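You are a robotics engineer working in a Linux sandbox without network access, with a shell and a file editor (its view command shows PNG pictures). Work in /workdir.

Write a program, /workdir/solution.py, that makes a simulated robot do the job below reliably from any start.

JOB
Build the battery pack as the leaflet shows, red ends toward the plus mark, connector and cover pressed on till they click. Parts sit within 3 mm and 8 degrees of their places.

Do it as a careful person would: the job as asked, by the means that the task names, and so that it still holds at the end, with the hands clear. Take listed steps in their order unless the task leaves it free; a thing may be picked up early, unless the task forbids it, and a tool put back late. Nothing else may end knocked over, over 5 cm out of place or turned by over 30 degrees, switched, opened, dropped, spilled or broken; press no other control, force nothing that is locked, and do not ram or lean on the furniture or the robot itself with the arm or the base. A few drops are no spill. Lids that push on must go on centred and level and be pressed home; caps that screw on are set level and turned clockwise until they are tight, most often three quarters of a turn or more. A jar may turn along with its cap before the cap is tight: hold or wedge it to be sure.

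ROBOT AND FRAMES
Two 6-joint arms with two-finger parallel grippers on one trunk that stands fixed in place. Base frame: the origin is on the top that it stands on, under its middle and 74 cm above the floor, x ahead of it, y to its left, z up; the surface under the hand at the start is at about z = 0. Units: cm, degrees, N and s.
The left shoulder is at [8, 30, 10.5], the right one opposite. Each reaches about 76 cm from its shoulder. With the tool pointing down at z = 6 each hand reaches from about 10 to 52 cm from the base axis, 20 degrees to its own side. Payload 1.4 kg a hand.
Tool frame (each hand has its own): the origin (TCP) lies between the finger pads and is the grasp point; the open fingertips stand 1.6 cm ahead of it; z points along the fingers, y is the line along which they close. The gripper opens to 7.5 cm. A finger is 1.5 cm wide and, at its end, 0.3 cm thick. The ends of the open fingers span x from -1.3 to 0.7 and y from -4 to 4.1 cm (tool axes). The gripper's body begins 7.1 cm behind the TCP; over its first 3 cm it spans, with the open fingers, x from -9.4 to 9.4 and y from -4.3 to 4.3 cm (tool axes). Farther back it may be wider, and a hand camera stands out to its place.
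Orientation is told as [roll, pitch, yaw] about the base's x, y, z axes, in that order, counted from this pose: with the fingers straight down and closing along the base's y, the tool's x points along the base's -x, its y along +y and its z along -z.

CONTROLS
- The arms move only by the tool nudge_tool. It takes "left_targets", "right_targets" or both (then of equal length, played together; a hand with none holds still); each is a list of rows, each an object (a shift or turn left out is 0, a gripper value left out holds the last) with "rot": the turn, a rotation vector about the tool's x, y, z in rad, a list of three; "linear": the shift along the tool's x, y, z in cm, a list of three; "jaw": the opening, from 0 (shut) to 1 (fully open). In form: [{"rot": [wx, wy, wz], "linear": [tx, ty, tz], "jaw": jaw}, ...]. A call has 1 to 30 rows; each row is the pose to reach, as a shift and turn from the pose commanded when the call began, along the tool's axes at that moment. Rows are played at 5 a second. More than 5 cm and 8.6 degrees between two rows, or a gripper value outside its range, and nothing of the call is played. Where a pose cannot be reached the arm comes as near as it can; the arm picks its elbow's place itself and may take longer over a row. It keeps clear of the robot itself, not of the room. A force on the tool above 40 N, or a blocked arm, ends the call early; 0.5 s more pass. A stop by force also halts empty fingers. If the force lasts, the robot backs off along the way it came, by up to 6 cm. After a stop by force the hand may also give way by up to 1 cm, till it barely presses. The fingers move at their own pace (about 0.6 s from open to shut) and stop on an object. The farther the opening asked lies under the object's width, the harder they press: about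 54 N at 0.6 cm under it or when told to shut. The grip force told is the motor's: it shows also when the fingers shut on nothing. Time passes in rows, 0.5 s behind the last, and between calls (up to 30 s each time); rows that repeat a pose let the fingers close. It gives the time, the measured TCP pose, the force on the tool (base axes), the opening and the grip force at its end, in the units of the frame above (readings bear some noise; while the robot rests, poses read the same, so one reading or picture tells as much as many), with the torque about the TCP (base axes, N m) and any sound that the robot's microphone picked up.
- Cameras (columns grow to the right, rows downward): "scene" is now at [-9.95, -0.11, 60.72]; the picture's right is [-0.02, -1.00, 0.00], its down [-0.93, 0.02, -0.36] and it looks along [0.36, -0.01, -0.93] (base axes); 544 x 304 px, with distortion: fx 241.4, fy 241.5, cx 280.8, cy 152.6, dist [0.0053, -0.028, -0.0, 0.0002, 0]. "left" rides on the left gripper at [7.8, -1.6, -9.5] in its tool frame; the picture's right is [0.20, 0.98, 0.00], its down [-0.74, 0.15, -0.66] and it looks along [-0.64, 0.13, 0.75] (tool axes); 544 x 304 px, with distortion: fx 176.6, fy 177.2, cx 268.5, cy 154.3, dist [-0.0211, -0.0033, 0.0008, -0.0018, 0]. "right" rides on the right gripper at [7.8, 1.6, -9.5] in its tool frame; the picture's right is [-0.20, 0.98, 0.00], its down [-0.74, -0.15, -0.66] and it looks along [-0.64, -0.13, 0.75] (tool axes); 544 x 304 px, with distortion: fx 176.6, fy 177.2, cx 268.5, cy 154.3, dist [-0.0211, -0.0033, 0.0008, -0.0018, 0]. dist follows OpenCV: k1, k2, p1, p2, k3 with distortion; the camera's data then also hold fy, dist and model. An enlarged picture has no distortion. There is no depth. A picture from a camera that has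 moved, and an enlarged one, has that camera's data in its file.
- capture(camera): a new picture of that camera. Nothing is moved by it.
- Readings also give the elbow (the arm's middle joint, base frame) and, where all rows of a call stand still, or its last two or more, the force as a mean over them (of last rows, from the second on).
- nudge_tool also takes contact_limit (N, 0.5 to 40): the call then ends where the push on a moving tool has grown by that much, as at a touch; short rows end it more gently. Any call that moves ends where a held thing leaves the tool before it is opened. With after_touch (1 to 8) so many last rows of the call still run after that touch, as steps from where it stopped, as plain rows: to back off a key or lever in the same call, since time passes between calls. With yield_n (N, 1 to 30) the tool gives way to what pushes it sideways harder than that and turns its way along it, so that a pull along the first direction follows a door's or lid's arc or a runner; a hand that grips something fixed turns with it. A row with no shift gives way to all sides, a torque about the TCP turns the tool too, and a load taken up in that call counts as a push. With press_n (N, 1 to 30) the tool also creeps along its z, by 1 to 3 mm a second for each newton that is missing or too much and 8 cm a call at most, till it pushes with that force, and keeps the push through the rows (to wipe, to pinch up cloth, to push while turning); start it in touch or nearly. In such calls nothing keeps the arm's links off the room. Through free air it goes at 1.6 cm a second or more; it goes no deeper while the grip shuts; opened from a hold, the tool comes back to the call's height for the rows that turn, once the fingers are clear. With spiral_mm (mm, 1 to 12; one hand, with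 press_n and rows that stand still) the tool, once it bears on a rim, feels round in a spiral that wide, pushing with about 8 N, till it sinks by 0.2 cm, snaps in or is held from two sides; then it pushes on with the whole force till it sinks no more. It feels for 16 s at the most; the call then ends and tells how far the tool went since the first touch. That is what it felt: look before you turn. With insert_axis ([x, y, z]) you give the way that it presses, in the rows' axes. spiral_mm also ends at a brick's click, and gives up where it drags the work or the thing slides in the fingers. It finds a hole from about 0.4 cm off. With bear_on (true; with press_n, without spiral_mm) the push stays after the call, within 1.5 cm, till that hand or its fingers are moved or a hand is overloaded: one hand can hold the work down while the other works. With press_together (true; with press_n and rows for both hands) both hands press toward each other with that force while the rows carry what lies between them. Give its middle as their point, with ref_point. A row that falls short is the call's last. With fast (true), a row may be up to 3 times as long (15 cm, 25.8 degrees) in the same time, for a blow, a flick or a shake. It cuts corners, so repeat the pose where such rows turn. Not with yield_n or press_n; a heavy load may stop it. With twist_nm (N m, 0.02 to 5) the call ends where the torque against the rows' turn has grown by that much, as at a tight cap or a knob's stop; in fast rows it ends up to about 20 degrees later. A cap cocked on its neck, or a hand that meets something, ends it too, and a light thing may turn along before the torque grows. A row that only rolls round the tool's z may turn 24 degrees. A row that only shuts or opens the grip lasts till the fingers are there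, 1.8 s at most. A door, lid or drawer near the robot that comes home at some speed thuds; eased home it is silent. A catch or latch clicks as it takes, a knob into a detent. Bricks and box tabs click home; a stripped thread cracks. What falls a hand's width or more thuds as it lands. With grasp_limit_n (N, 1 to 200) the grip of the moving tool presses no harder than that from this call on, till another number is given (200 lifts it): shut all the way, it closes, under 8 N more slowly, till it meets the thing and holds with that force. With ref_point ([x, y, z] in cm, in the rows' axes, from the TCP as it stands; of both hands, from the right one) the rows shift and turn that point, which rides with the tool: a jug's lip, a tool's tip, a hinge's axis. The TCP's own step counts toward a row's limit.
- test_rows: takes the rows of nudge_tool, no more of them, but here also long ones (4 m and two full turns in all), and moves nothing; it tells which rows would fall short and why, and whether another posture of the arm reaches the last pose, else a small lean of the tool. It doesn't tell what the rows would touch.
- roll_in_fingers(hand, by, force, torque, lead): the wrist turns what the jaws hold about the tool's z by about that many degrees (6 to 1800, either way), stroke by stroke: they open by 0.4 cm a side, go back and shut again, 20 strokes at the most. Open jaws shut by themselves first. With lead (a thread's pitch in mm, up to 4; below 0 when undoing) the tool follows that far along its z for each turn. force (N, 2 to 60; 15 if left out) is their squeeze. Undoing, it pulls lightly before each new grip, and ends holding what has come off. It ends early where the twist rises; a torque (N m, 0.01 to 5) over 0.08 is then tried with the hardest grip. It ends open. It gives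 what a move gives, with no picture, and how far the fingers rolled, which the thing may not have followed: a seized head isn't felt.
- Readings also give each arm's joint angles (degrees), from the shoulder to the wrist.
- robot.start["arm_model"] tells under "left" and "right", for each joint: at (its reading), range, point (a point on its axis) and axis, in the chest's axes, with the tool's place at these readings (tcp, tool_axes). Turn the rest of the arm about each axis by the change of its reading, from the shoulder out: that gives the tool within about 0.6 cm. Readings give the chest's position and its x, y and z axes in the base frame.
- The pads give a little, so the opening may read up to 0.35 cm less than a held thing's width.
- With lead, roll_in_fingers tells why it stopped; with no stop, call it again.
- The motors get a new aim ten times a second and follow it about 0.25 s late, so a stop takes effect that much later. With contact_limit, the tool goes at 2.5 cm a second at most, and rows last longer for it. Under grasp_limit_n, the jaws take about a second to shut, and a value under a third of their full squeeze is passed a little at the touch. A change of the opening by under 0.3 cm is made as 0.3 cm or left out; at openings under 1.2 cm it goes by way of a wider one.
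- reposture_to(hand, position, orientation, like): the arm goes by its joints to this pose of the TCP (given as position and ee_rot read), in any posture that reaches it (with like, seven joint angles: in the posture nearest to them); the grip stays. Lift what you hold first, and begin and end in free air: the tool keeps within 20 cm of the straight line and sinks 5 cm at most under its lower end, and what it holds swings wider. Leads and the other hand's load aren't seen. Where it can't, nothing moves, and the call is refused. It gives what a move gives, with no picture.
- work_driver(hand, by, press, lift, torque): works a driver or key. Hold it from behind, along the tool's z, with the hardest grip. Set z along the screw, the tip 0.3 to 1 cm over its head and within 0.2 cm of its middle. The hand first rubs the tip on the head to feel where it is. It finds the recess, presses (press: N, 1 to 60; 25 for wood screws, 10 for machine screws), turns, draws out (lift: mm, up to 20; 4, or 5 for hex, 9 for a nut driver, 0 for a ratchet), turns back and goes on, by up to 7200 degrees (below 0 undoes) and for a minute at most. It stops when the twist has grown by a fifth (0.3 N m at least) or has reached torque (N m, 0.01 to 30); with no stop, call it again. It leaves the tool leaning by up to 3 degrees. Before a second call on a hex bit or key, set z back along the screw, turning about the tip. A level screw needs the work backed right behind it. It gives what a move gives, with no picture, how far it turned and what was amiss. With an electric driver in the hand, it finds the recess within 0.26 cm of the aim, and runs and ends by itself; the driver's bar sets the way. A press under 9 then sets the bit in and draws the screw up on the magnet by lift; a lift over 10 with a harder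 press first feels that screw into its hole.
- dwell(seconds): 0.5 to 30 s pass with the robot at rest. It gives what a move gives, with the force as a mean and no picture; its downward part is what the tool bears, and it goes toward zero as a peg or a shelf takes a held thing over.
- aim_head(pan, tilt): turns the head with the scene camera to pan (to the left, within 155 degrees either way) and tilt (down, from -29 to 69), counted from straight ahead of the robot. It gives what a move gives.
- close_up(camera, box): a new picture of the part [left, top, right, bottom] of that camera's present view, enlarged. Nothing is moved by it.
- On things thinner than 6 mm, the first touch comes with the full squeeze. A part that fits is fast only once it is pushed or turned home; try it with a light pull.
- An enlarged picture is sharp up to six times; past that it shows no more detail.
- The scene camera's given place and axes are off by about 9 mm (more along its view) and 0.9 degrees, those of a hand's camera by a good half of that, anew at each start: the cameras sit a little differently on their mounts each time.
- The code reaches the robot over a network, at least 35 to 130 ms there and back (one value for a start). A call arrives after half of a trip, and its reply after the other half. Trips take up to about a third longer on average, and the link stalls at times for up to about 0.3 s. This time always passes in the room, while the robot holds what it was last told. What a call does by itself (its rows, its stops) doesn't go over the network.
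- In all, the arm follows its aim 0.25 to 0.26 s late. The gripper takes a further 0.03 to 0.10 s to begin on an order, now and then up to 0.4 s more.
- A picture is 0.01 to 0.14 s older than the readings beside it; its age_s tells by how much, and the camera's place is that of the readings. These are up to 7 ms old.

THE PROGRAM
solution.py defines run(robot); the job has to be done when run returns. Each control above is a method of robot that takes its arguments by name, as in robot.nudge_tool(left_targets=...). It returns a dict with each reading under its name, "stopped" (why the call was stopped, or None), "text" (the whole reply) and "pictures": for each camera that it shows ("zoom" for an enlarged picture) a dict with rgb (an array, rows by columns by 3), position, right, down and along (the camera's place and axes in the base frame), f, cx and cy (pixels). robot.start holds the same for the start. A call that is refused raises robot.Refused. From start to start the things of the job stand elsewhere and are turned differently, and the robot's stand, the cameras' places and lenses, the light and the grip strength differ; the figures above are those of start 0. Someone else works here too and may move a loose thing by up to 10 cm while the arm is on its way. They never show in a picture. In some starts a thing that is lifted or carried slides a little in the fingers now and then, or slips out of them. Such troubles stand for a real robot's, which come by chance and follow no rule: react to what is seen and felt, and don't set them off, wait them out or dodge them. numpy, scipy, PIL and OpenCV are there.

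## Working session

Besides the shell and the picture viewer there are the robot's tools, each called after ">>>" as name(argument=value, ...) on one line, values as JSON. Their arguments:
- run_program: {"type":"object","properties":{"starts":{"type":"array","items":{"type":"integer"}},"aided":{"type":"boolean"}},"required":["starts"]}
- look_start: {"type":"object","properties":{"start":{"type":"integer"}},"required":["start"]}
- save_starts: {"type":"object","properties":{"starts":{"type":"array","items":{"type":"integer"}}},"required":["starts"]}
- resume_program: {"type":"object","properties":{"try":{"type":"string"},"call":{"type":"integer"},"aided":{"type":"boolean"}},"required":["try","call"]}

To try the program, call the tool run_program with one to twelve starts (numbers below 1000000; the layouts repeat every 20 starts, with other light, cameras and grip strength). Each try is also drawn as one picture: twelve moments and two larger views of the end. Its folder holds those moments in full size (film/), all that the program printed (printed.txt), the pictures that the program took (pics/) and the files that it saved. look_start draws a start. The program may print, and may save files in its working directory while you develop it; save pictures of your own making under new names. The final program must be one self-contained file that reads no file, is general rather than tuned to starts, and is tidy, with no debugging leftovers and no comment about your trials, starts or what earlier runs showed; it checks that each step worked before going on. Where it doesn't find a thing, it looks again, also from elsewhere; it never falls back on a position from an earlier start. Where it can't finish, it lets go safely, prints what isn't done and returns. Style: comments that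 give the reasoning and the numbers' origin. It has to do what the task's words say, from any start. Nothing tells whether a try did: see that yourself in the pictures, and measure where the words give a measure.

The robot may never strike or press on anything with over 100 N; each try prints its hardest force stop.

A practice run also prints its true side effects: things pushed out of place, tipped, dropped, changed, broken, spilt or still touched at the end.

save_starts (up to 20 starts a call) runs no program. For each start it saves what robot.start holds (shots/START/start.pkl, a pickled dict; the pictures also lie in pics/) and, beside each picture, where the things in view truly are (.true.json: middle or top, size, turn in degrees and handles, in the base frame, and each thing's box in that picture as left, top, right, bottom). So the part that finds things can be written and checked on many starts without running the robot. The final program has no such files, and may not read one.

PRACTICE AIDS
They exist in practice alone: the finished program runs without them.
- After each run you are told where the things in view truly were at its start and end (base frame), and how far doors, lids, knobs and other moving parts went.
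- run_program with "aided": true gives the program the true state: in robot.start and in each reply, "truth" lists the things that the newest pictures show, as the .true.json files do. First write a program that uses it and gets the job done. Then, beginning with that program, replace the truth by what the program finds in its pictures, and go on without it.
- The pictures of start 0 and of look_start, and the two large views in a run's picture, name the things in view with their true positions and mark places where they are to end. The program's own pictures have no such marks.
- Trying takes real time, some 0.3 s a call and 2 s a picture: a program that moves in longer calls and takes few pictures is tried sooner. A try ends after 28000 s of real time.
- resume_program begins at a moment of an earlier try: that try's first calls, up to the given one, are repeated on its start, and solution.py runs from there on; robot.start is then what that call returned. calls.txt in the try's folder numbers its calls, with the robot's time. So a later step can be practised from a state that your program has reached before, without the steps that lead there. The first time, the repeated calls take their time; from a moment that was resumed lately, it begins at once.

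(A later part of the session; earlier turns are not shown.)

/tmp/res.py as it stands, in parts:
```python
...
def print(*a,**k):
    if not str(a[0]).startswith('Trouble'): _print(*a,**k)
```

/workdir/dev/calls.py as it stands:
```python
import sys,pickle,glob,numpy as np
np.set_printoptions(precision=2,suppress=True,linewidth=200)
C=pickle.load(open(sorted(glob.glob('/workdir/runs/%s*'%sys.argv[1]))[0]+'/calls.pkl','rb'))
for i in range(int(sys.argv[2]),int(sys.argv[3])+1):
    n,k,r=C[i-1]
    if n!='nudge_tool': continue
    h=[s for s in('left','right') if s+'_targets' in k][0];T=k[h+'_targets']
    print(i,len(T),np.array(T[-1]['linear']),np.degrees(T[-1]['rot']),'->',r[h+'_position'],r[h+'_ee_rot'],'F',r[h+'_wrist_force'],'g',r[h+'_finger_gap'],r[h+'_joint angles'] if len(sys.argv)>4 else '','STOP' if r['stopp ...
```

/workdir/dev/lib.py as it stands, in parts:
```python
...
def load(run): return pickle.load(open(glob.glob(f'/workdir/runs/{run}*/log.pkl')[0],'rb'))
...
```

>>> run_program(starts=[6000,6019,6016,6003,6006,6012,6001,6002,6008,6015,6018,6005], aided=true)

```text
start 6000: the program ran to its end; ended at 2080 s after 1715 calls; force stops 0; side effects: none; picture: runs/058_start6000/film.png
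truly, at the start (base frame, cm): battery cell middle [15.9, 22.5, 1.5], turned 90.0 degrees; battery cell middle [15.9, 17.9, 1.5], turned 90.0 degrees; battery cell middle [15.9, 13.3, 1.5], turned 90.0 degrees; battery cell middle [15.9, 8.7, 1.5], turned 90.0 degrees; battery cell middle [15.9, 4.1, 1.5], turned 90.0 degrees; battery cell middle [15.4, -2.8, 1.4], turned 92.0 degrees; blue contact plate middle [15.9, -16.9, 1.4], turned -90.0 degrees; white contact plate middle [15.9, -6.5, 1.4], turned -90.0 degrees; white contact plate middle [15.9, -22.1, 1.4], turned -90.0 degrees; red contact plate middle [15.9, -11.7, 1.4], turned -90.0 degrees; protection board middle [0.6, -16.3, 0.9], turned 78.0 degrees; battery connector middle [36.0, -4.7, 0.8], turned -18.0 degrees; battery cover middle [38.2, 11.1, 0.6], turned -87.0 degrees; lid hinge middle [28.9, 36.0, 1.4], turned 0.0 degrees; lid hinge middle [28.9, 41.0, 1.4], turned 0.0 degrees; flat battery middle [37.4, 46.0, 1.3], turned -90.0 degrees
truly, at the end (base frame, cm): battery cell middle [26.8, 7.1, 2.1], turned 0.0 degrees; battery cell middle [29.1, 7.0, 2.1], turned -180.0 degrees; battery cell middle [29.0, -7.2, 2.1], turned 180.0 degrees; battery cell middle [29.0, -0.1, 2.1], turned 0.0 degrees; battery cell middle [26.7, -7.2, 2.1], turned 0.0 degrees; battery cell middle [26.7, -0.1, 2.1], turned 180.0 degrees; white contact plate middle [27.9, -3.6, 2.1], turned -90.0 degrees; protection board middle [30.6, 0.1, 2.1], turned 90.0 degrees; battery connector middle [28.7, -34.9, 0.6], turned -80.0 degrees; battery cover middle [38.2, 11.1, 0.6], turned -87.0 degrees; processor middle [21.4, 51.8, 1.0], turned 0.0 degrees; radio card middle [21.4, 45.0, 1.0], turned -90.0 degrees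; memory stick middle [14.6, 39.8, 1.0], turned -90.0 degrees; speaker middle [28.9, 52.5, 1.4], turned -90.0 degrees; speaker middle [28.9, 47.3, 1.4], turned -90.0 degrees; port board middle [21.4, 38.5, 1.3], turned -90.0 degrees
Trouble: the fingers didn't close on the connector.
Trouble: no connector is to be seen.
Trouble: no connector is to be seen.
Trouble: no connector is to be seen.
Trouble: no connector is to be seen.
Trouble: no connector is to be seen.
Trouble: no connector is to be seen.
Trouble: the arm was stopped on its way.
Trouble: the arm was stopped on its way.
Trouble: the fingers didn't close on the connector.
Trouble: no connector is to be seen.
Trouble: the connector isn't where it was.
Trouble: the connector isn't where it was.
Trouble: the connector isn't where it was.
Trouble: the connector isn't where it was.
Trouble: the connector isn't where it was.
Trouble: the connector isn't where it was.
Trouble: no connector is to be seen.
Trouble: the fingers didn't close on the connector.
Trouble: the connector isn't where it was.
Not done: connector, cover

start 6019: the program ran to its end; ended at 663 s after 462 calls; force stops 0; side effects: none; picture: runs/058_start6019/film.png
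truly, at the start (base frame, cm): battery cell middle [20.9, 17.5, 1.5], turned 90.0 degrees; battery cell middle [20.9, 12.9, 1.5], turned 90.0 degrees; battery cell middle [20.9, 8.3, 1.5], turned 90.0 degrees; battery cell middle [20.9, 3.7, 1.5], turned 90.0 degrees; battery cell middle [20.9, -0.9, 1.5], turned 90.0 degrees; battery cell middle [20.9, -5.5, 1.5], turned 90.0 degrees; blue contact plate middle [20.9, -21.9, 1.4], turned -90.0 degrees; white contact plate middle [20.9, -11.5, 1.4], turned -90.0 degrees; white contact plate middle [20.9, -27.1, 1.4], turned -90.0 degrees; red contact plate middle [20.9, -16.7, 1.4], turned -90.0 degrees; protection board middle [1.8, -13.0, 0.9], turned -32.0 degrees; battery connector middle [38.5, -33.7, 0.8], turned 22.0 degrees; battery cover middle [43.4, 17.9, 0.7], turned -94.0 degrees; lid hinge middle [33.9, 31.0, 1.4], turned 0.0 degrees; lid hinge middle [33.9, 36.0, 1.4], turned 0.0 degrees; flat battery middle [42.4, 41.0, 1.3], turned -90.0 degrees
truly, at the end (base frame, cm): battery connector middle [33.3, -17.3, 2.0], turned 90.0 degrees; battery cover middle [33.3, -5.0, 2.8], turned -89.0 degrees; memory stick middle [19.6, 45.0, 1.0], turned -90.0 degrees; processor middle [26.4, 46.8, 1.0], turned 0.0 degrees; radio card middle [26.4, 40.0, 1.0], turned -90.0 degrees; memory stick middle [19.6, 34.8, 1.0], turned -90.0 degrees; speaker middle [33.9, 47.5, 1.4], turned -90.0 degrees; speaker middle [33.9, 42.3, 1.4], turned -90.0 degrees; port board middle [26.4, 33.5, 1.3], turned -90.0 degrees; lid hinge middle [33.9, 36.0, 1.4], turned 0.0 degrees; coin cell middle [26.4, 28.0, 1.0], turned -90.0 degrees; lid hinge middle [33.9, 31.0, 1.4], turned 0.0 degrees; flat battery middle [42.4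, 41.0, 1.3], turned -90.0 degrees
The pack is built.

start 6016: the program ran to its end; ended at 680 s after 465 calls; force stops 0; side effects: none; picture: runs/058_start6016/film.png
truly, at the start (base frame, cm): battery cell middle [25.9, 22.5, 1.5], turned 90.0 degrees; battery cell middle [25.9, 17.9, 1.5], turned 90.0 degrees; battery cell middle [25.6, 13.3, 1.5], turned 90.0 degrees; battery cell middle [25.9, 8.7, 1.5], turned 90.0 degrees; battery cell middle [25.9, 4.1, 1.5], turned 90.0 degrees; battery cell middle [26.0, -0.5, 1.5], turned 90.0 degrees; blue contact plate middle [25.9, -16.9, 1.4], turned -90.0 degrees; white contact plate middle [25.9, -6.5, 1.4], turned -90.0 degrees; white contact plate middle [25.9, -22.1, 1.4], turned -90.0 degrees; red contact plate middle [25.9, -11.7, 1.4], turned -90.0 degrees; protection board middle [45.2, -14.7, 1.2], turned -115.0 degrees; battery connector middle [34.3, -18.3, 0.8], turned -54.0 degrees; battery cover middle [47.6, 10.7, 0.6], turned -90.0 degrees; lid hinge middle [38.9, 36.0, 1.4], turned 0.0 degrees; coin cell middle [31.4, 33.0, 1.0], turned -90.0 degrees; lid hinge middle [38.9, 41.0, 1.4], turned 0.0 degrees
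truly, at the end (base frame, cm): battery connector middle [38.3, -12.3, 2.0], turned -90.0 degrees; battery cover middle [38.3, 0.0, 2.8], turned -90.0 degrees; memory stick middle [24.6, 50.0, 1.0], turned -90.0 degrees; memory stick middle [24.6, 39.8, 1.0], turned -90.0 degrees; processor middle [31.4, 51.8, 1.0], turned 0.0 degrees; radio card middle [31.4, 45.0, 1.0], turned -90.0 degrees; port board middle [31.4, 38.5, 1.3], turned -90.0 degrees; speaker middle [38.9, 52.5, 1.4], turned -90.0 degrees; speaker middle [38.9, 47.3, 1.4], turned -90.0 degrees; coin cell middle [31.4, 33.0, 1.0], turned -90.0 degrees; lid hinge middle [38.9, 41.0, 1.4], turned 0.0 degrees; lid hinge middle [38.9, 36.0, 1.4], turned 0.0 degrees; flat battery middle [47.4, 46.0, 1.3], turned -90.0 degrees
The pack is built.

start 6003: the program ran to its end; ended at 702 s after 498 calls; force stops 0; side effects: none; picture: runs/058_start6003/film.png
truly, at the start (base frame, cm): battery cell middle [25.9, 22.5, 1.5], turned 90.0 degrees; battery cell middle [25.9, 17.9, 1.5], turned 90.0 degrees; battery cell middle [25.9, 13.3, 1.5], turned 90.0 degrees; battery cell middle [25.9, 8.7, 1.5], turned 90.0 degrees; battery cell middle [25.9, 4.1, 1.5], turned 90.0 degrees; battery cell middle [25.9, -0.5, 1.5], turned 90.0 degrees; blue contact plate middle [25.9, -16.9, 1.4], turned -90.0 degrees; white contact plate middle [25.9, -6.5, 1.4], turned -90.0 degrees; white contact plate middle [25.9, -22.1, 1.4], turned -90.0 degrees; red contact plate middle [25.9, -11.7, 1.4], turned -90.0 degrees; protection board middle [36.6, -27.7, 0.9], turned -44.0 degrees; battery connector middle [35.3, -18.3, 0.8], turned 131.0 degrees; battery cover middle [47.6, 3.3, 0.6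], turned -91.0 degrees; lid hinge middle [38.9, 36.0, 1.4], turned 0.0 degrees; coin cell middle [31.4, 33.0, 1.0], turned -90.0 degrees; lid hinge middle [38.9, 41.0, 1.4], turned 0.0 degrees
truly, at the end (base frame, cm): battery connector middle [38.3, -12.3, 2.0], turned 89.0 degrees; battery cover middle [38.3, 0.0, 2.8], turned -90.0 degrees; memory stick middle [24.6, 50.0, 1.0], turned -90.0 degrees; memory stick middle [24.6, 39.8, 1.0], turned -90.0 degrees; processor middle [31.4, 51.8, 1.0], turned 0.0 degrees; radio card middle [31.4, 45.0, 1.0], turned -90.0 degrees; port board middle [31.4, 38.5, 1.3], turned -90.0 degrees; speaker middle [38.9, 52.5, 1.4], turned -90.0 degrees; speaker middle [38.9, 47.3, 1.4], turned -90.0 degrees; coin cell middle [31.4, 33.0, 1.0], turned -90.0 degrees; lid hinge middle [38.9, 41.0, 1.4], turned 0.0 degrees; lid hinge middle [38.9, 36.0, 1.4], turned 0.0 degrees; flat battery middle [47.4, 46.0, 1.3], turned -90.0 degrees
The pack is built.

start 6006: the program ran to its end; ended at 756 s after 514 calls; force stops 0; side effects: none; picture: runs/058_start6006/film.png
truly, at the start (base frame, cm): battery cell middle [25.9, 27.5, 1.5], turned 90.0 degrees; battery cell middle [25.9, 22.9, 1.5], turned 90.0 degrees; battery cell middle [25.9, 18.3, 1.5], turned 90.0 degrees; battery cell middle [25.9, 13.7, 1.5], turned 90.0 degrees; battery cell middle [25.9, 9.1, 1.5], turned 90.0 degrees; battery cell middle [25.9, 4.5, 1.5], turned 90.0 degrees; blue contact plate middle [25.9, -11.9, 1.4], turned -90.0 degrees; white contact plate middle [25.9, -1.5, 1.4], turned -90.0 degrees; white contact plate middle [25.9, -17.1, 1.4], turned -90.0 degrees; red contact plate middle [25.9, -6.7, 1.4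], turned -90.0 degrees; protection board middle [42.8, -21.6, 0.9], turned -32.0 degrees; battery connector middle [32.9, -23.0, 0.8], turned -138.0 degrees; battery cover middle [47.7, 19.5, 0.6], turned -81.0 degrees; lid hinge middle [38.9, 41.0, 1.4], turned 0.0 degrees; coin cell middle [31.4, 38.0, 1.0], turned -90.0 degrees; port board middle [31.4, 43.5, 1.3], turned -90.0 degrees
truly, at the end (base frame, cm): battery cell middle [36.8, 5.0, 2.1], turned 0.0 degrees; battery connector middle [38.3, -7.3, 2.0], turned -90.0 degrees; battery cover middle [38.3, 5.0, 2.8], turned -90.0 degrees; memory stick middle [24.6, 55.0, 1.0], turned -90.0 degrees; memory stick middle [24.6, 44.8, 1.0], turned -90.0 degrees; radio card middle [31.4, 50.0, 1.0], turned -90.0 degrees; processor middle [31.4, 56.8, 1.0], turned 0.0 degrees; port board middle [31.4, 43.5, 1.3], turned -90.0 degrees; coin cell middle [31.4, 38.0, 1.0], turned -90.0 degrees; speaker middle [38.9, 52.3, 1.4], turned -90.0 degrees; speaker middle [38.9, 57.5, 1.4], turned -90.0 degrees; lid hinge middle [38.9, 46.0, 1.4], turned 0.0 degrees; lid hinge middle [38.9, 41.0, 1.4], turned 0.0 degrees; flat battery middle [47.4, 51.0, 1.3], turned -90.0 degrees
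Trouble: the fingers aren't to be made out.
The pack is built.

start 6012: the program ran to its end; ended at 633 s after 463 calls; force stops 0; side effects: none; picture: runs/058_start6012/film.png
truly, at the start (base frame, cm): battery cell middle [20.9, 22.5, 1.5], turned 90.0 degrees; battery cell middle [20.9, 17.9, 1.5], turned 90.0 degrees; battery cell middle [20.9, 13.3, 1.5], turned 90.0 degrees; battery cell middle [20.8, 8.7, 1.5], turned 90.0 degrees; battery cell middle [20.9, 4.1, 1.5], turned 90.0 degrees; battery cell middle [20.9, -0.5, 1.5], turned 90.0 degrees; blue contact plate middle [20.9, -16.9, 1.4], turned -90.0 degrees; white contact plate middle [20.9, -6.5, 1.4], turned -90.0 degrees; white contact plate middle [20.9, -22.1, 1.4], turned -90.0 degrees; red contact plate middle [20.9, -11.7, 1.4], turned -90.0 degrees; protection board middle [33.4, -23.6, 0.9], turned 29.0 degrees; battery connector middle [8.2, 2.0, 0.8], turned 35.0 degrees; battery cover middle [43.9, 9.0, 0.6], turned -90.0 degrees; lid hinge middle [33.9, 36.0, 1.4], turned 0.0 degrees; lid hinge middle [33.9, 41.0, 1.4], turned 0.0 degrees; coin cell middle [26.4, 33.0, 1.0], turned -90.0 degrees
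truly, at the end (base frame, cm): battery connector middle [33.3, -12.3, 2.0], turned -90.0 degrees; battery cover middle [33.3, 0.0, 2.8], turned -90.0 degrees; memory stick middle [19.6, 50.0, 1.0], turned -90.0 degrees; processor middle [26.4, 51.8, 1.0], turned 0.0 degrees; memory stick middle [19.6, 39.8, 1.0], turned -90.0 degrees; radio card middle [26.4, 45.0, 1.0], turned -90.0 degrees; port board middle [26.4, 38.5, 1.3], turned -90.0 degrees; speaker middle [33.9, 52.5, 1.4], turned -90.0 degrees; speaker middle [33.9, 47.3, 1.4], turned -90.0 degrees; lid hinge middle [33.9, 41.0, 1.4], turned 0.0 degrees; coin cell middle [26.4, 33.0, 1.0], turned -90.0 degrees; lid hinge middle [33.9, 36.0, 1.4], turned 0.0 degrees; flat battery middle [42.4, 46.0, 1.3], turned -90.0 degrees
The pack is built.

start 6001: the program ran to its end; ended at 719 s after 503 calls; force stops 0; side effects: none; picture: runs/058_start6001/film.png
truly, at the start (base frame, cm): battery cell middle [25.9, 22.5, 1.5], turned 90.0 degrees; battery cell middle [25.9, 17.9, 1.5], turned 90.0 degrees; battery cell middle [25.9, 13.3, 1.5], turned 90.0 degrees; battery cell middle [25.9, 8.7, 1.5], turned 90.0 degrees; battery cell middle [25.9, 4.1, 1.5], turned 90.0 degrees; battery cell middle [25.9, -0.5, 1.5], turned 90.0 degrees; blue contact plate middle [25.9, -16.9, 1.4], turned -90.0 degrees; white contact plate middle [25.9, -6.5, 1.4], turned -90.0 degrees; white contact plate middle [25.9, -22.1, 1.4], turned -90.0 degrees; red contact plate middle [25.9, -11.7, 1.4], turned -90.0 degrees; protection board middle [43.1, -19.0, 0.9], turned -109.0 degrees; battery connector middle [43.5, 13.5, 0.8], turned -179.0 degrees; battery cover middle [50.0, 9.8,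 0.6], turned -92.0 degrees; lid hinge middle [38.9, 36.0, 1.4], turned 0.0 degrees; coin cell middle [31.4, 33.0, 1.0], turned -90.0 degrees; lid hinge middle [38.9, 41.0, 1.4], turned 0.0 degrees
truly, at the end (base frame, cm): battery connector middle [38.3, -12.3, 2.0], turned 89.0 degrees; battery cover middle [38.3, 0.0, 2.8], turned -90.0 degrees; memory stick middle [24.6, 50.0, 1.0], turned -90.0 degrees; processor middle [31.4, 51.8, 1.0], turned 0.0 degrees; memory stick middle [24.6, 39.8, 1.0], turned -90.0 degrees; radio card middle [31.4, 45.0, 1.0], turned -90.0 degrees; port board middle [31.4, 38.5, 1.3], turned -90.0 degrees; speaker middle [38.9, 52.5, 1.4], turned -90.0 degrees; speaker middle [38.9, 47.3, 1.4], turned -90.0 degrees; coin cell middle [31.4, 33.0, 1.0], turned -90.0 degrees; lid hinge middle [38.9, 41.0, 1.4], turned 0.0 degrees; lid hinge middle [38.9, 36.0, 1.4], turned 0.0 degrees; flat battery middle [47.4, 46.0, 1.3], turned -90.0 degrees
The pack is built.

start 6002: the program ran to its end; ended at 765 s after 487 calls; force stops 0; side effects: none; picture: runs/058_start6002/film.png
truly, at the start (base frame, cm): battery cell middle [25.9, 27.5, 1.5], turned 90.0 degrees; battery cell middle [25.9, 22.9, 1.5], turned 90.0 degrees; battery cell middle [25.9, 18.3, 1.5], turned 90.0 degrees; battery cell middle [25.9, 13.7, 1.5], turned 90.0 degrees; battery cell middle [25.9, 9.1, 1.5], turned 90.0 degrees; battery cell middle [26.2, 2.2, 1.4], turned 90.0 degrees; blue contact plate middle [25.9, -11.9, 1.4], turned -90.0 degrees; white contact plate middle [25.9, -17.1, 1.4], turned -90.0 degrees; red contact plate middle [25.9, -6.7, 1.4], turned -90.0 degrees; protection board middle [37.7, -15.1, 0.9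], turned 0.0 degrees; battery connector middle [51.6, -5.5, 0.8], turned -139.0 degrees; battery cover middle [48.5, 14.1, 0.6], turned -82.0 degrees; lid hinge middle [38.9, 41.0, 1.4], turned 0.0 degrees; coin cell middle [31.4, 38.0, 1.0], turned -90.0 degrees; port board middle [31.4, 43.5, 1.3], turned -90.0 degrees; lid hinge middle [38.9, 46.0, 1.4], turned 0.0 degrees
truly, at the end (base frame, cm): battery connector middle [38.3, -7.3, 2.0], turned 90.0 degrees; battery cover middle [38.3, 5.0, 2.8], turned -90.0 degrees; memory stick middle [24.6, 55.0, 1.0], turned -90.0 degrees; memory stick middle [24.6, 44.8, 1.0], turned -90.0 degrees; radio card middle [31.4, 50.0, 1.0], turned -90.0 degrees; processor middle [31.4, 56.8, 1.0], turned 0.0 degrees; port board middle [31.4, 43.5, 1.3], turned -90.0 degrees; coin cell middle [31.4, 38.0, 1.0], turned -90.0 degrees; speaker middle [38.9, 52.3, 1.4], turned -90.0 degrees; speaker middle [38.9, 57.5, 1.4], turned -90.0 degrees; lid hinge middle [38.9, 46.0, 1.4], turned 0.0 degrees; lid hinge middle [38.9, 41.0, 1.4], turned 0.0 degrees; flat battery middle [47.4, 51.0, 1.3], turned -90.0 degrees
The pack is built.

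start 6008: the program ran to its end; ended at 678 s after 462 calls; force stops 0; side effects: none; picture: runs/058_start6008/film.png
truly, at the start (base frame, cm): battery cell middle [25.9, 12.5, 1.5], turned 90.0 degrees; battery cell middle [25.9, 7.9, 1.5], turned 90.0 degrees; battery cell middle [25.9, 3.3, 1.5], turned 90.0 degrees; battery cell middle [25.9, -1.3, 1.5], turned 90.0 degrees; battery cell middle [25.9, -5.9, 1.5], turned 90.0 degrees; battery cell middle [25.9, -10.5, 1.5], turned 90.0 degrees; blue contact plate middle [25.9, -26.9, 1.4], turned -90.0 degrees; white contact plate middle [25.9, -16.5, 1.4], turned -90.0 degrees; white contact plate middle [25.9, -32.1, 1.4], turned -90.0 degrees; red contact plate middle [25.9, -21.7, 1.4], turned -90.0 degrees; protection board middle [31.6, -39.7, 0.9], turned 166.0 degrees; battery connector middle [51.6, -22.3, 0.8], turned -7.0 degrees; battery cover middle [48.0, -5.2, 0.6], turned 82.0 degrees; lid hinge middle [38.9, 31.0, 1.4], turned 0.0 degrees; lid hinge middle [38.9, 26.0, 1.4], turned 0.0 degrees; speaker middle [38.9, 37.3, 1.4], turned -90.0 degrees
truly, at the end (base frame, cm): battery connector middle [38.3, -22.3, 2.0], turned 90.0 degrees; battery cover middle [38.3, -10.0, 2.8], turned -90.0 degrees; memory stick middle [24.6, 40.0, 1.0], turned -90.0 degrees; processor middle [31.4, 41.8, 1.0], turned 0.0 degrees; radio card middle [31.4, 35.0, 1.0], turned -90.0 degrees; memory stick middle [24.6, 29.8, 1.0], turned -90.0 degrees; speaker middle [38.9, 42.5, 1.4], turned -90.0 degrees; speaker middle [38.9, 37.3, 1.4], turned -90.0 degrees; port board middle [31.4, 28.5, 1.3], turned -90.0 degrees; lid hinge middle [38.9, 31.0, 1.4], turned 0.0 degrees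; coin cell middle [31.4, 23.0, 1.0], turned -90.0 degrees; lid hinge middle [38.9, 26.0, 1.4], turned 0.0 degrees; flat battery middle [47.4, 36.0, 1.3], turned -90.0 degrees
The pack is built.

start 6015: the program ran to its end; ended at 666 s after 468 calls; force stops 0; side effects: none; picture: runs/058_start6015/film.png
truly, at the start (base frame, cm): battery cell middle [25.9, 22.5, 1.5], turned 90.0 degrees; battery cell middle [25.9, 17.9, 1.5], turned 90.0 degrees; battery cell middle [25.9, 13.3, 1.5], turned 90.0 degrees; battery cell middle [25.9, 8.7, 1.5], turned 90.0 degrees; battery cell middle [25.9, 4.1, 1.5], turned 90.0 degrees; battery cell middle [25.9, -0.5, 1.5], turned 90.0 degrees; blue contact plate middle [25.9, -16.9, 1.4], turned -90.0 degrees; white contact plate middle [25.9, -6.5, 1.4], turned -90.0 degrees; white contact plate middle [25.9, -22.1, 1.4], turned -90.0 degrees; red contact plate middle [25.9, -11.7, 1.4], turned -90.0 degrees; protection board middle [39.0, -22.3, 0.9], turned -16.0 degrees; battery connector middle [51.3, -27.4, 0.8], turned -12.0 degrees; battery cover middle [48.5, 10.5, 0.6], turned -96.0 degrees; lid hinge middle [38.9, 36.0, 1.4], turned 0.0 degrees; coin cell middle [31.4, 33.0, 1.0], turned -90.0 degrees; lid hinge middle [38.9, 41.0, 1.4], turned 0.0 degrees
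truly, at the end (base frame, cm): battery connector middle [38.3, -12.3, 2.0], turned 90.0 degrees; battery cover middle [38.3, 0.0, 2.8], turned -90.0 degrees; memory stick middle [24.6, 50.0, 1.0], turned -90.0 degrees; memory stick middle [24.6, 39.8, 1.0], turned -90.0 degrees; processor middle [31.4, 51.8, 1.0], turned 0.0 degrees; radio card middle [31.4, 45.0, 1.0], turned -90.0 degrees; port board middle [31.4, 38.5, 1.3], turned -90.0 degrees; speaker middle [38.9, 52.5, 1.4], turned -90.0 degrees; speaker middle [38.9, 47.3, 1.4], turned -90.0 degrees; coin cell middle [31.4, 33.0, 1.0], turned -90.0 degrees; lid hinge middle [38.9, 41.0, 1.4], turned 0.0 degrees; lid hinge middle [38.9, 36.0, 1.4], turned 0.0 degrees; flat battery middle [47.4, 46.0, 1.3], turned -90.0 degrees
The pack is built.

start 6018: the program ran to its end; ended at 659 s after 475 calls; force stops 0; side effects: none; picture: runs/058_start6018/film.png
truly, at the start (base frame, cm): battery cell middle [25.9, 32.5, 1.5], turned 90.0 degrees; battery cell middle [25.9, 27.9, 1.5], turned 90.0 degrees; battery cell middle [26.4, 23.3, 1.5], turned 90.0 degrees; battery cell middle [25.9, 18.7, 1.5], turned 90.0 degrees; battery cell middle [25.9, 14.1, 1.5], turned 90.0 degrees; battery cell middle [26.0, 6.6, 1.4], turned 91.0 degrees; blue contact plate middle [25.9, -6.9, 1.4], turned -90.0 degrees; white contact plate middle [25.9, 3.5, 1.4], turned -90.0 degrees; white contact plate middle [25.9, -12.1, 1.4], turned -90.0 degrees; red contact plate middle [25.9, -1.7, 1.4], turned -90.0 degrees; protection board middle [28.6, -22.6, 0.9], turned -45.0 degrees; battery connector middle [18.2, -0.1, 0.8], turned 27.0 degrees; battery cover middle [46.3, 22.9, 0.6],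 turned -73.0 degrees; coin cell middle [31.4, 43.0, 1.0], turned -90.0 degrees; lid hinge middle [38.9, 46.0, 1.4], turned 0.0 degrees; port board middle [31.4, 48.5, 1.3], turned -90.0 degrees
truly, at the end (base frame, cm): battery cell middle [39.0, 10.0, 2.1], turned 0.0 degrees; battery connector middle [38.3, -2.3, 2.0], turned -91.0 degrees; battery cover middle [38.3, 10.0, 2.8], turned -90.0 degrees; memory stick middle [24.6, 49.8, 1.0], turned -90.0 degrees; port board middle [31.4, 48.5, 1.3], turned -90.0 degrees; radio card middle [31.4, 55.0, 1.0], turned -90.0 degrees; coin cell middle [31.4, 43.0, 1.0], turned -90.0 degrees; processor middle [31.4, 61.8, 1.0], turned 0.0 degrees; lid hinge middle [38.9, 51.0, 1.4], turned 0.0 degrees; lid hinge middle [38.9, 46.0, 1.4], turned 0.0 degrees; speaker middle [38.9, 57.3, 1.4], turned -90.0 degrees; speaker middle [38.9, 62.5, 1.4], turned -90.0 degrees; flat battery middle [47.4, 56.0, 1.3], turned -90.0 degrees
The pack is built.

start 6005: the program ran to its end; ended at 664 s after 488 calls; force stops 0; side effects: none; picture: runs/058_start6005/film.png
truly, at the start (base frame, cm): battery cell middle [25.9, 27.5, 1.5], turned 90.0 degrees; battery cell middle [25.9, 22.9, 1.5], turned 90.0 degrees; battery cell middle [25.9, 18.3, 1.5], turned 90.0 degrees; battery cell middle [25.9, 13.7, 1.5], turned 90.0 degrees; battery cell middle [25.9, 9.1, 1.5], turned 90.0 degrees; battery cell middle [25.5, 4.5, 1.5], turned 90.0 degrees; blue contact plate middle [25.9, -11.9, 1.4], turned -90.0 degrees; white contact plate middle [25.9, -1.5, 1.4], turned -90.0 degrees; white contact plate middle [25.9, -17.1, 1.4], turned -90.0 degrees; red contact plate middle [25.9, -6.7, 1.4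], turned -90.0 degrees; protection board middle [42.7, -18.4, 0.9], turned 102.0 degrees; battery connector middle [35.9, -18.4, 0.8], turned -87.0 degrees; battery cover middle [47.6, 18.2, 0.6], turned -85.0 degrees; lid hinge middle [38.9, 41.0, 1.4], turned 0.0 degrees; coin cell middle [31.4, 38.0, 1.0], turned -90.0 degrees; port board middle [31.4, 43.5, 1.3], turned -90.0 degrees
truly, at the end (base frame, cm): battery connector middle [38.3, -7.3, 2.0], turned -91.0 degrees; battery cover middle [38.3, 5.0, 2.8], turned -90.0 degrees; memory stick middle [24.6, 55.0, 1.0], turned -90.0 degrees; memory stick middle [24.6, 44.8, 1.0], turned -90.0 degrees; radio card middle [31.4, 50.0, 1.0], turned -90.0 degrees; processor middle [31.4, 56.8, 1.0], turned 0.0 degrees; port board middle [31.4, 43.5, 1.3], turned -90.0 degrees; coin cell middle [31.4, 38.0, 1.0], turned -90.0 degrees; speaker middle [38.9, 52.3, 1.4], turned -90.0 degrees; lid hinge middle [38.9, 46.0, 1.4], turned 0.0 degrees; speaker middle [38.9, 57.5, 1.4], turned -90.0 degrees; lid hinge middle [38.9, 41.0, 1.4], turned 0.0 degrees; flat battery middle [47.4, 51.0, 1.3], turned -90.0 degrees
The pack is built.
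```

```bash
cd /workdir; n=$(grep -n -m1 TROUBLE runs/058_start6000/notes.txt | cut -d: -f1); sed -n "$((n-22)),$((n+40))p" runs/058_start6000/notes.txt | cut -c1-220; python3 - <<'E'
import pickle
c=pickle.load(open('/workdir/runs/058_start6000/calls.pkl','rb'))
last=None
for i,x in enumerate(c):
    for t in x[2].get('truth') or []:
        if t['name']=='battery connector':
            k=(t['centre'],t['yaw'],t['tilt'])
            if k!=last: print(i,x[0],x[2]['clock'],k)
            last=k
E
```

```text
[632]    felt -0.52
[639]    fit397 fitted jig q0.46 n1467 [-0.09  0.11 -0.05 -0.07 -0.02  0.22  0.01]
[639]    fit398 fitted jig q0.46 n1466 [-0.08  0.11 -0.05 -0.06 -0.02  0.22  0.01]
[645]    fit400 fitted jig q0.49 n1054 [ 0.05 -0.08 -0.05  0.    0.39 -0.05  0.01]
[645]    fit401 fitted jig q0.49 n1054 [ 0.05 -0.08 -0.05  0.01  0.39 -0.05  0.01]
[645]    fit403 locate connector q0.04 n166 [-0.17  0.18 -0.3  -6.8  -1.82 -0.77  0.01]
[645]    fit404 locate connector q0.39 n190 [ 0.02 -0.23  0.13  4.48  2.98  1.64 -0.03]
[645]    fit405 locate connector q0.38 n190 [-0.02  0.23  0.13 -4.48 -2.98  1.64 -0.03]
[645]    fit406 locate connector q0.22 n150 [-0.02  0.24 -0.03 -9.11  6.93  3.19  0.07]
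[645]    fit407 locate connector q0.22 n150 [ 0.02 -0.24 -0.03  9.21 -6.97  3.24  0.07]
[645]    fit408 locate connector q0.25 n219 [ 0.08  0.15  0.34 17.92  3.8  -8.1  -0.05]
[645]    fit409 locate connector q0.25 n219 [ -0.08  -0.15   0.34 -17.99  -3.85  -8.13  -0.05]
[645]    fit410 locate connector q0.24 n180 [ 0.04 -0.32 -0.01 -1.75  3.49  5.32  0.01]
[645]    fit411 locate connector q0.29 n180 [-0.05  0.36  0.05  3.16 -4.43  5.67 -0.  ]
[645]    fit412 locate connector q0.42 n190 [ 0.   -0.21  0.12  6.47 -2.17 -5.62 -0.03]
[645]    fit413 locate connector q0.41 n190 [-0.    0.21  0.12 -6.51  2.14 -5.59 -0.03]
[645]    fit414 locate connector q0.38 n190 [ 0.04 -0.22  0.16  0.46  3.8   3.02 -0.03]
[645]    fit415 locate connector q0.38 n190 [-0.04  0.22  0.16 -0.49 -3.79  3.02 -0.03]
[645]    located [(0.37, True, -3.0, -12.9, 2.2), (0.36, True, -3.0, -12.9, 2.2), (0.35, True, -3.0, -12.9, 2.2), (0.34, True, -3.0, -12.9, 2.2)]
[645]    fetch right 1.2 [-0.15  0.    1.87] [ 0.28  0.   -0.96] 0.1 [ -3.03 -12.92   2.18] [-0.25 -0.61  0.75]
[651]    gap 0 -> 0.0 38.1
[652]    gap 3.4 -> 3.41 0.0
[652] TROUBLE the fingers didn't close on the connector
[654] retrieve t=884
[660]    fit416 fitted jig q0.53 n1161 [-0.1   0.05 -0.02 -0.14  0.    0.2   0.01]
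[660]    fit417 fitted jig q0.53 n1162 [-0.1   0.05 -0.02 -0.14  0.01  0.2   0.01]
[666]    fit419 fitted jig q0.49 n892 [ 0.07 -0.1   0.06 -0.13  0.61 -0.14  0.04]
[666]    fit420 fitted jig q0.49 n888 [ 0.07 -0.1   0.06 -0.13  0.59 -0.13  0.04]
[666]    fit422 locate connector q0.06 n126 [-0.1   0.2  -0.37  1.19 -0.18 -0.88  0.  ]
[666]    fit423 locate connector q0.32 n173 [-0.15  0.13  0.1  -4.89 -1.98  0.1  -0.02]
[666]    fit424 locate connector q0.31 n173 [ 0.15 -0.14  0.1   4.83  2.06  0.28 -0.02]
[666]    fit425 locate connector q0.40 n121 [-0.15 -0.32 -0.03 14.7   1.53 -3.64 -0.01]
[666]    fit426 locate connector q0.40 n121 [  0.15   0.32  -0.03 -14.7   -1.52  -3.65  -0.01]
[666]    fit427 locate connector q0.32 n96 [ -0.15  -0.13  -0.07 -12.23   1.98  -0.2   -0.03]
[666]    fit428 locate connector q0.32 n96 [ 0.16  0.13 -0.07 12.25 -2.   -0.27 -0.03]
[666]    fit429 locate connector q0.23 n184 [ 0.09 -0.3   0.19  9.35  2.82  3.08 -0.06]
[666]    fit430 locate connector q0.23 n184 [-0.1   0.3   0.19 -9.36 -2.92  3.18 -0.06]
[666]    located [(0.2, True, -3.5, -12.2, 2.2), (0.19, True, -3.5, -12.2, 2.2), (0.01, True, -0.1, -12.2, 1.6)]
[680]    identify cover [(0.86, 10.0, 11.2), (0.06, 17.1, 7.7)]
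[680]    identify connector []
[680] survey base [-26.86  -1.45   0.  ] 3 2 [('cover', 10.0, 11.2)]
[680] comb t=908
[687]    identify connector [(0.19, -1.2, -17.1), (0.1, -2.0, -15.4)]
[693]    identify connector []
[699]    identify connector []
[705]    identify connector []
[711]    identify connector []
[719]    identify connector []
[725]    identify connector []
[731]    identify connector []
[737]    identify connector []
[743]    identify connector []
[743] TROUBLE no connector is to be seen
[745] retrieve t=960
[751]    fit435 fitted jig q0.50 n1239 [-0.05  0.04 -0.03 -0.09  0.06  0.05  0.01]
[751]    fit436 fitted jig q0.50 n1238 [-0.05  0.04 -0.03 -0.1   0.07  0.05  0.01]
[757]    fit438 fitted jig q0.49 n883 [ 0.05 -0.08  0.04 -0.03  0.44 -0.04  0.04]
[757]    fit439 fitted jig q0.49 n883 [ 0.05 -0.08  0.03 -0.01  0.43 -0.02  0.04]
[757]    fit441 locate connector q0.06 n126 [-0.15  0.26 -0.24  3.54 -1.5   0.29  0.  ]
[757]    fit442 locate connector q0.36 n123 [-0.11  0.1   0.   14.61 -2.53 -3.51 -0.  ]
[757]    fit443 locate connector q0.36 n123 [  0.11  -0.1    0.   -14.63   2.55  -3.5   -0.  ]
[757]    fit444 locate connector q0.51 n102 [-0.1   0.1  -0.06 -2.99  0.47 -1.72 -0.04]
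[757]    fit445 locate connector q0.51 n102 [ 0.1  -0.1  -0.06  3.   -0.47 -1.72 -0.04]
0 nudge_tool 0.8 ([36.0, -4.7, 0.8], -18.0, 0)
609 nudge_tool 811.9 ([35.9, -4.7, 1.0], -18.0, 0)
611 nudge_tool 813.6 ([36.0, -4.7, 5.5], -18.0, 0)
612 nudge_tool 817.5 ([28.1, -12.2, 5.5], -89.0, 0)
614 nudge_tool 819.4 ([28.2, -12.4, 3.3], -90.0, 1)
615 nudge_tool 820.3 ([28.2, -12.4, 3.1], -90.0, 0)
617 nudge_tool 821.6 ([28.2, -12.4, 3.0], -90.0, 0)
618 nudge_tool 823.3 ([28.1, -12.4, 2.5], -90.0, 0)
619 nudge_tool 825.7 ([28.1, -12.4, 2.5], -90.0, 1)
621 nudge_tool 827.6 ([25.3, -13.0, 2.1], -4.0, 90)
650 nudge_tool 860.0 ([25.0, -12.2, 2.2], 55.0, 106)
651 nudge_tool 861.3 ([24.8, -12.2, 2.0], 0.0, 92)
1038 nudge_tool 1203.0 ([25.0, -12.2, 2.3], 25.0, 94)
1039 nudge_tool 1204.3 ([24.9, -12.2, 6.1], 24.0, 93)
1042 nudge_tool 1206.0 ([25.0, -12.2, 6.3], 24.0, 94)
1043 nudge_tool 1212.8 ([25.2, 14.4, 8.4], 141.0, 54)
1044 nudge_tool 1215.0 ([24.8, 19.7, 5.8], 135.0, 47)
1045 nudge_tool 1216.7 ([24.8, 19.6, 1.8], 135.0, 47)
1046 nudge_tool 1217.7 ([24.8, 19.8, 1.8], 135.0, 47)
1047 nudge_tool 1219.6 ([24.7, 19.9, 1.0], 135.0, 46)
1049 nudge_tool 1221.9 ([24.5, 20.2, 0.6], -45.0, 90)
1147 nudge_tool 1321.2 ([24.4, 20.0, 0.6], 160.0, 90)
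1148 nudge_tool 1322.8 ([24.2, 20.1, 5.5], 154.0, 90)
1150 nudge_tool 1323.7 ([24.3, 20.1, 5.8], 155.0, 90)
1151 nudge_tool 1330.5 ([-2.8, 17.6, 8.7], 22.0, 77)
1152 nudge_tool 1332.2 ([0.4, 14.4, 4.9], 5.0, 57)
1153 nudge_tool 1334.0 ([0.6, 14.5, 1.0], 5.0, 57)
1154 nudge_tool 1334.9 ([0.6, 14.5, 1.0], 5.0, 56)
1157 nudge_tool 1338.7 ([0.9, 14.4, 1.0], 3.0, 54)
1159 nudge_tool 1340.6 ([0.9, 14.3, 0.6], -180.0, 90)
1267 nudge_tool 1462.7 ([0.0, 14.3, 0.6], 160.0, 90)
1268 nudge_tool 1463.8 ([0.0, 14.3, 0.6], -120.0, 90)
1381 nudge_tool 1585.5 ([0.0, 14.6, 0.6], -65.0, 90)
1382 nudge_tool 1587.2 ([0.0, 14.5, 5.0], -85.0, 90)
1384 nudge_tool 1588.1 ([0.0, 14.5, 5.1], -85.0, 90)
1385 nudge_tool 1588.8 ([0.0, 14.6, 5.7], -84.0, 90)
1386 nudge_tool 1595.8 ([31.7, -23.1, 6.3], 132.0, 58)
1387 nudge_tool 1598.6 ([28.5, -34.4, 5.4], 85.0, 50)
1388 nudge_tool 1600.3 ([28.7, -34.5, 1.6], 84.0, 50)
1389 nudge_tool 1602.2 ([28.6, -34.4, 1.1], 84.0, 50)
1391 nudge_tool 1604.2 ([28.7, -34.3, 0.6], -89.0, 90)
1666 nudge_tool 1994.1 ([28.7, -34.9, 0.6], -96.0, 90)
1667 nudge_tool 1995.3 ([28.7, -34.9, 0.6], -80.0, 90)
```

```bash
cd /workdir; grep -B8 -A6 TROUBLE runs/058_start6006/notes.txt | cut -c1-200
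```

```text
[29]    fit73 fitted jig q0.67 n895 [-0.09  0.16 -0.19  0.2   0.4   0.02  0.01]
[33]    fit75 fitted jig q0.63 n810 [-0.02 -0.05 -0.07 -0.23 -0.11 -0.08  0.01]
[33]    touch 0.18
[35] meet_jig right t=125
[38]    gap 7.0 -> 7.0 0.0
[39]    fit77 calibrate fingers q0.41 n153 [-0.17 -1.38  1.49  2.37  0.    0.88 -0.06]
[40]    gap 1.5 -> 1.5 0.0
[41]    fit78 calibrate fingers q0.26 n204 [-0.02 -0.11 -0.03  0.08  0.19 -0.38 -0.01]
[41] TROUBLE the fingers aren't to be made out
[55]    identify cover [(0.84, 9.6, 14.5), (0.08, 16.7, 11.3)]
[55]    identify cell [(0.41, -12.4, 13.2), (0.38, -12.4, -0.4), (0.44, -12.5, 17.8), (0.51, -12.5, 4.1), (0.48, -12.5, 8.7), (0.51, -12.5, 22.4), (0.13, -12.9, 15.5), (0.1, -14.2, 10.6)]
[55]    identify board []
[55]    identify connector [(0.49, -5.7, -27.7)]
[55]    identify blue plate [(0.41, -12.4, -16.8), (0.08, -7.0, 45.2), (0.09, -7.4, 44.9), (0.09, -8.2, 44.6)]
[55]    identify white plate [(0.51, -11.3, -6.6), (0.7, -12.4, -22.1), (0.17, -43.3, 17.0), (0.04, -41.4, 22.9), (0.04, -43.6, 23.5), (0.04, -42.3, 18.4), (0.1, -43.7, 24.4), (0.04, -41.9, 20.7), (0.
```

```bash
cd /workdir; grep -n "^\[6[012][0-9]\]\|^\[59[0-9]\]\|^\[63[0-2]\]" runs/058_start6000/notes.txt | cut -c1-260; python3 dev/calls.py 058_start6000 608 626 | cut -c1-260
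```

```text
351:[594] left [ 0.05 -0.    0.29 -0.13 -0.18 -0.06] 0 0
352:[595]    gap 2.17 -> 2.18 0.0
353:[598]    fit371 fitted jig q0.43 n709 [-0.11 -0.12  0.06 -0.15 -0.28 -0.36 -0.  ]
354:[598]    fit372 fitted jig q0.43 n713 [-0.11 -0.12  0.06 -0.16 -0.29 -0.36 -0.  ]
355:[598]    fit374 looks_seated cell q0.64 n70 [-0.06  0.    0.05 -0.    0.03  0.01 -0.01]
356:[598] seated cell [0.   0.06 0.05 0.03 0.   0.01] 0.64
357:[598] plan right connector [ 7.66 -4.72  0.8 ] grasp [0.3 0.  1.7] [ 0.  0. -1.] seat [  0.   -12.35   2.  ]
358:[598] pick right connector t=823
359:[601]    identify connector [(0.88, 7.7, -4.7)]
360:[601]    sighted [0.99, 0.99] [ 0.01 -0.03 -0.   -0.23  0.07 -0.05]
361:[605]    last connector q0.84 n138 [ 0.07 -0.12 -0.   -0.23  0.07 -0.15]
362:[607]    sound -0.01
363:[610]    gap 0 -> 1.09 53.8
364:[611]    load q0.84 [ 0.07 -0.02  0.    0.   -0.02  0.23] 
365:[612] place right connector t=837
366:[614]    fit380 fitted jig q0.51 n782 [ 0.04 -0.08 -0.12  0.06  0.14 -0.1   0.01]
367:[614]    fit381 fitted jig q0.53 n783 [ 0.04 -0.08 -0.13  0.07  0.17 -0.11  0.01]
368:[614]    load q0.88 [-0.   -0.    0.   -0.   -0.01  0.  ] 
369:[614]    miss [0.02 0.16 2.43]
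370:[617]    fit385 fitted jig q0.55 n680 [-0.02  0.02  0.   -0.25  0.09  0.    0.01]
371:[617]    fit386 fitted jig q0.55 n680 [-0.02  0.02  0.   -0.26  0.08 -0.    0.01]
372:[617]    load q0.81 [-0.   -0.    0.   -0.   -0.01  0.  ] 
373:[617]    miss [0.11 0.04 0.07]
374:[621] left [-0.19  0.04  0.38  0.98 -0.09  0.05] 0 0
375:[622]    gap 2.0 -> 2.0 0.0
376:[625]    fit390 fitted jig q0.45 n840 [-0.08  0.05 -0.01 -0.11  0.01  0.22  0.01]
377:[625]    fit391 fitted jig q0.45 n843 [-0.08  0.05 -0.01 -0.11  0.    0.22  0.01]
378:[625]    fit393 looks_seated connector q0.03 n93 [-0.01 -0.   -0.78  0.    1.6  -0.   -0.01]
379:[625] seated connector [ 0.01  0.   -0.78 -0.   -1.6  -0.  ] 0.03
380:[627]    fit394 fitted jig q0.52 n840 [ 0.07 -0.12 -0.02  0.    0.03 -0.16  0.  ]
381:[627]    fit395 fitted jig q0.52 n852 [ 0.07 -0.12 -0.02  0.02  0.04 -0.16  0.  ]
382:[632]    felt -0.52
608 3 [ 0.15  0.03 -0.97] [-0.01  0.27 -0.13] -> [35.98, -4.5, 2.26] [-0.5, 0.6, 72.0] F [-0.6, -0.3, -0.8] g 3.35  
609 2 [-0.02 -0.05 -0.29] [ 0.2  -0.09 -0.09] -> [36.02, -4.49, 2.52] [-0.5, 0.7, 72.0] F [-0.2, -0.4, 0.2] g 3.35  
610 2 [ 0.  0. -0.] [ 0. -0. -0.] -> [36.04, -4.47, 2.68] [-0.8, 0.5, 72.1] F [1.0, 2.2, -1.2] g 1.09  
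612 5 [ 0.03 -0.08 -4.81] [ 0. -0. -0.] -> [36.09, -4.54, 7.25] [-0.7, 0.7, 72.1] F [-2.8, -1.5, -1.3] g 1.09  
613 17 [9.73 5.   0.57] [-0.48  0.27 72.36] -> [28.38, -12.16, 7.03] [-0.8, 0.1, 0.4] F [0.7, 0.7, 0.4] g 1.09  
615 5 [ 0.03 -0.05  2.57] [-0.05  0.15  0.09] -> [28.44, -12.29, 4.85] [-0.3, -0.6, 0.0] F [-0.9, 0.3, 0.1] g 1.09  
616 2 [ 0.05 -0.    0.16] [0.06 0.27 0.16] -> [28.46, -12.32, 4.66] [-0.4, -0.4, -0.2] F [-0.6, 0.2, -0.7] g 1.09  
618 2 [0.07 0.03 0.04] [0.13 0.2  0.04] -> [28.37, -12.28, 4.52] [-0.5, 0.0, -0.3] F [-0.1, -0.3, -0.7] g 1.09  
619 6 [-0.01  0.01  1.27] [ 0.  0. -0.] -> [28.32, -12.26, 3.97] [-0.4, -0.1, -0.3] F [1.0, 0.5, 7.6] g 1.09  
620 9 [-0.    0.    0.48] [ 0.  0. -0.] -> [28.27, -12.24, 3.95] [0.3, -0.3, -0.2] F [1.9, -2.0, 9.2] g 1.09  
622 2 [0. 0. 0.] [ 0.  0. -0.] -> [28.27, -12.28, 4.01] [0.4, -0.2, -0.2] F [-0.4, -0.2, 0.4] g 2.0  
623 2 [-0.01  0.01 -2.36] [ 0.  0. -0.] -> [28.26, -12.33, 6.16] [0.2, 0.1, -0.2] F [-2.4, -1.9, -1.6] g 2.0  
624 4 [-0.16  4.   -0.37] [ 0.75 -0.04 -0.21] -> [28.43, -8.32, 6.72] [0.0, -0.3, 0.0] F [-1.8, -0.2, -0.4] g 7.2  
626 4 [ 0.05 -4.   -1.06] [ 0.17  0.07 -0.19] -> [28.4, -12.01, 7.66] [-0.5, -0.3, 0.0] F [0.8, 1.4, 0.0] g 0.0  
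```

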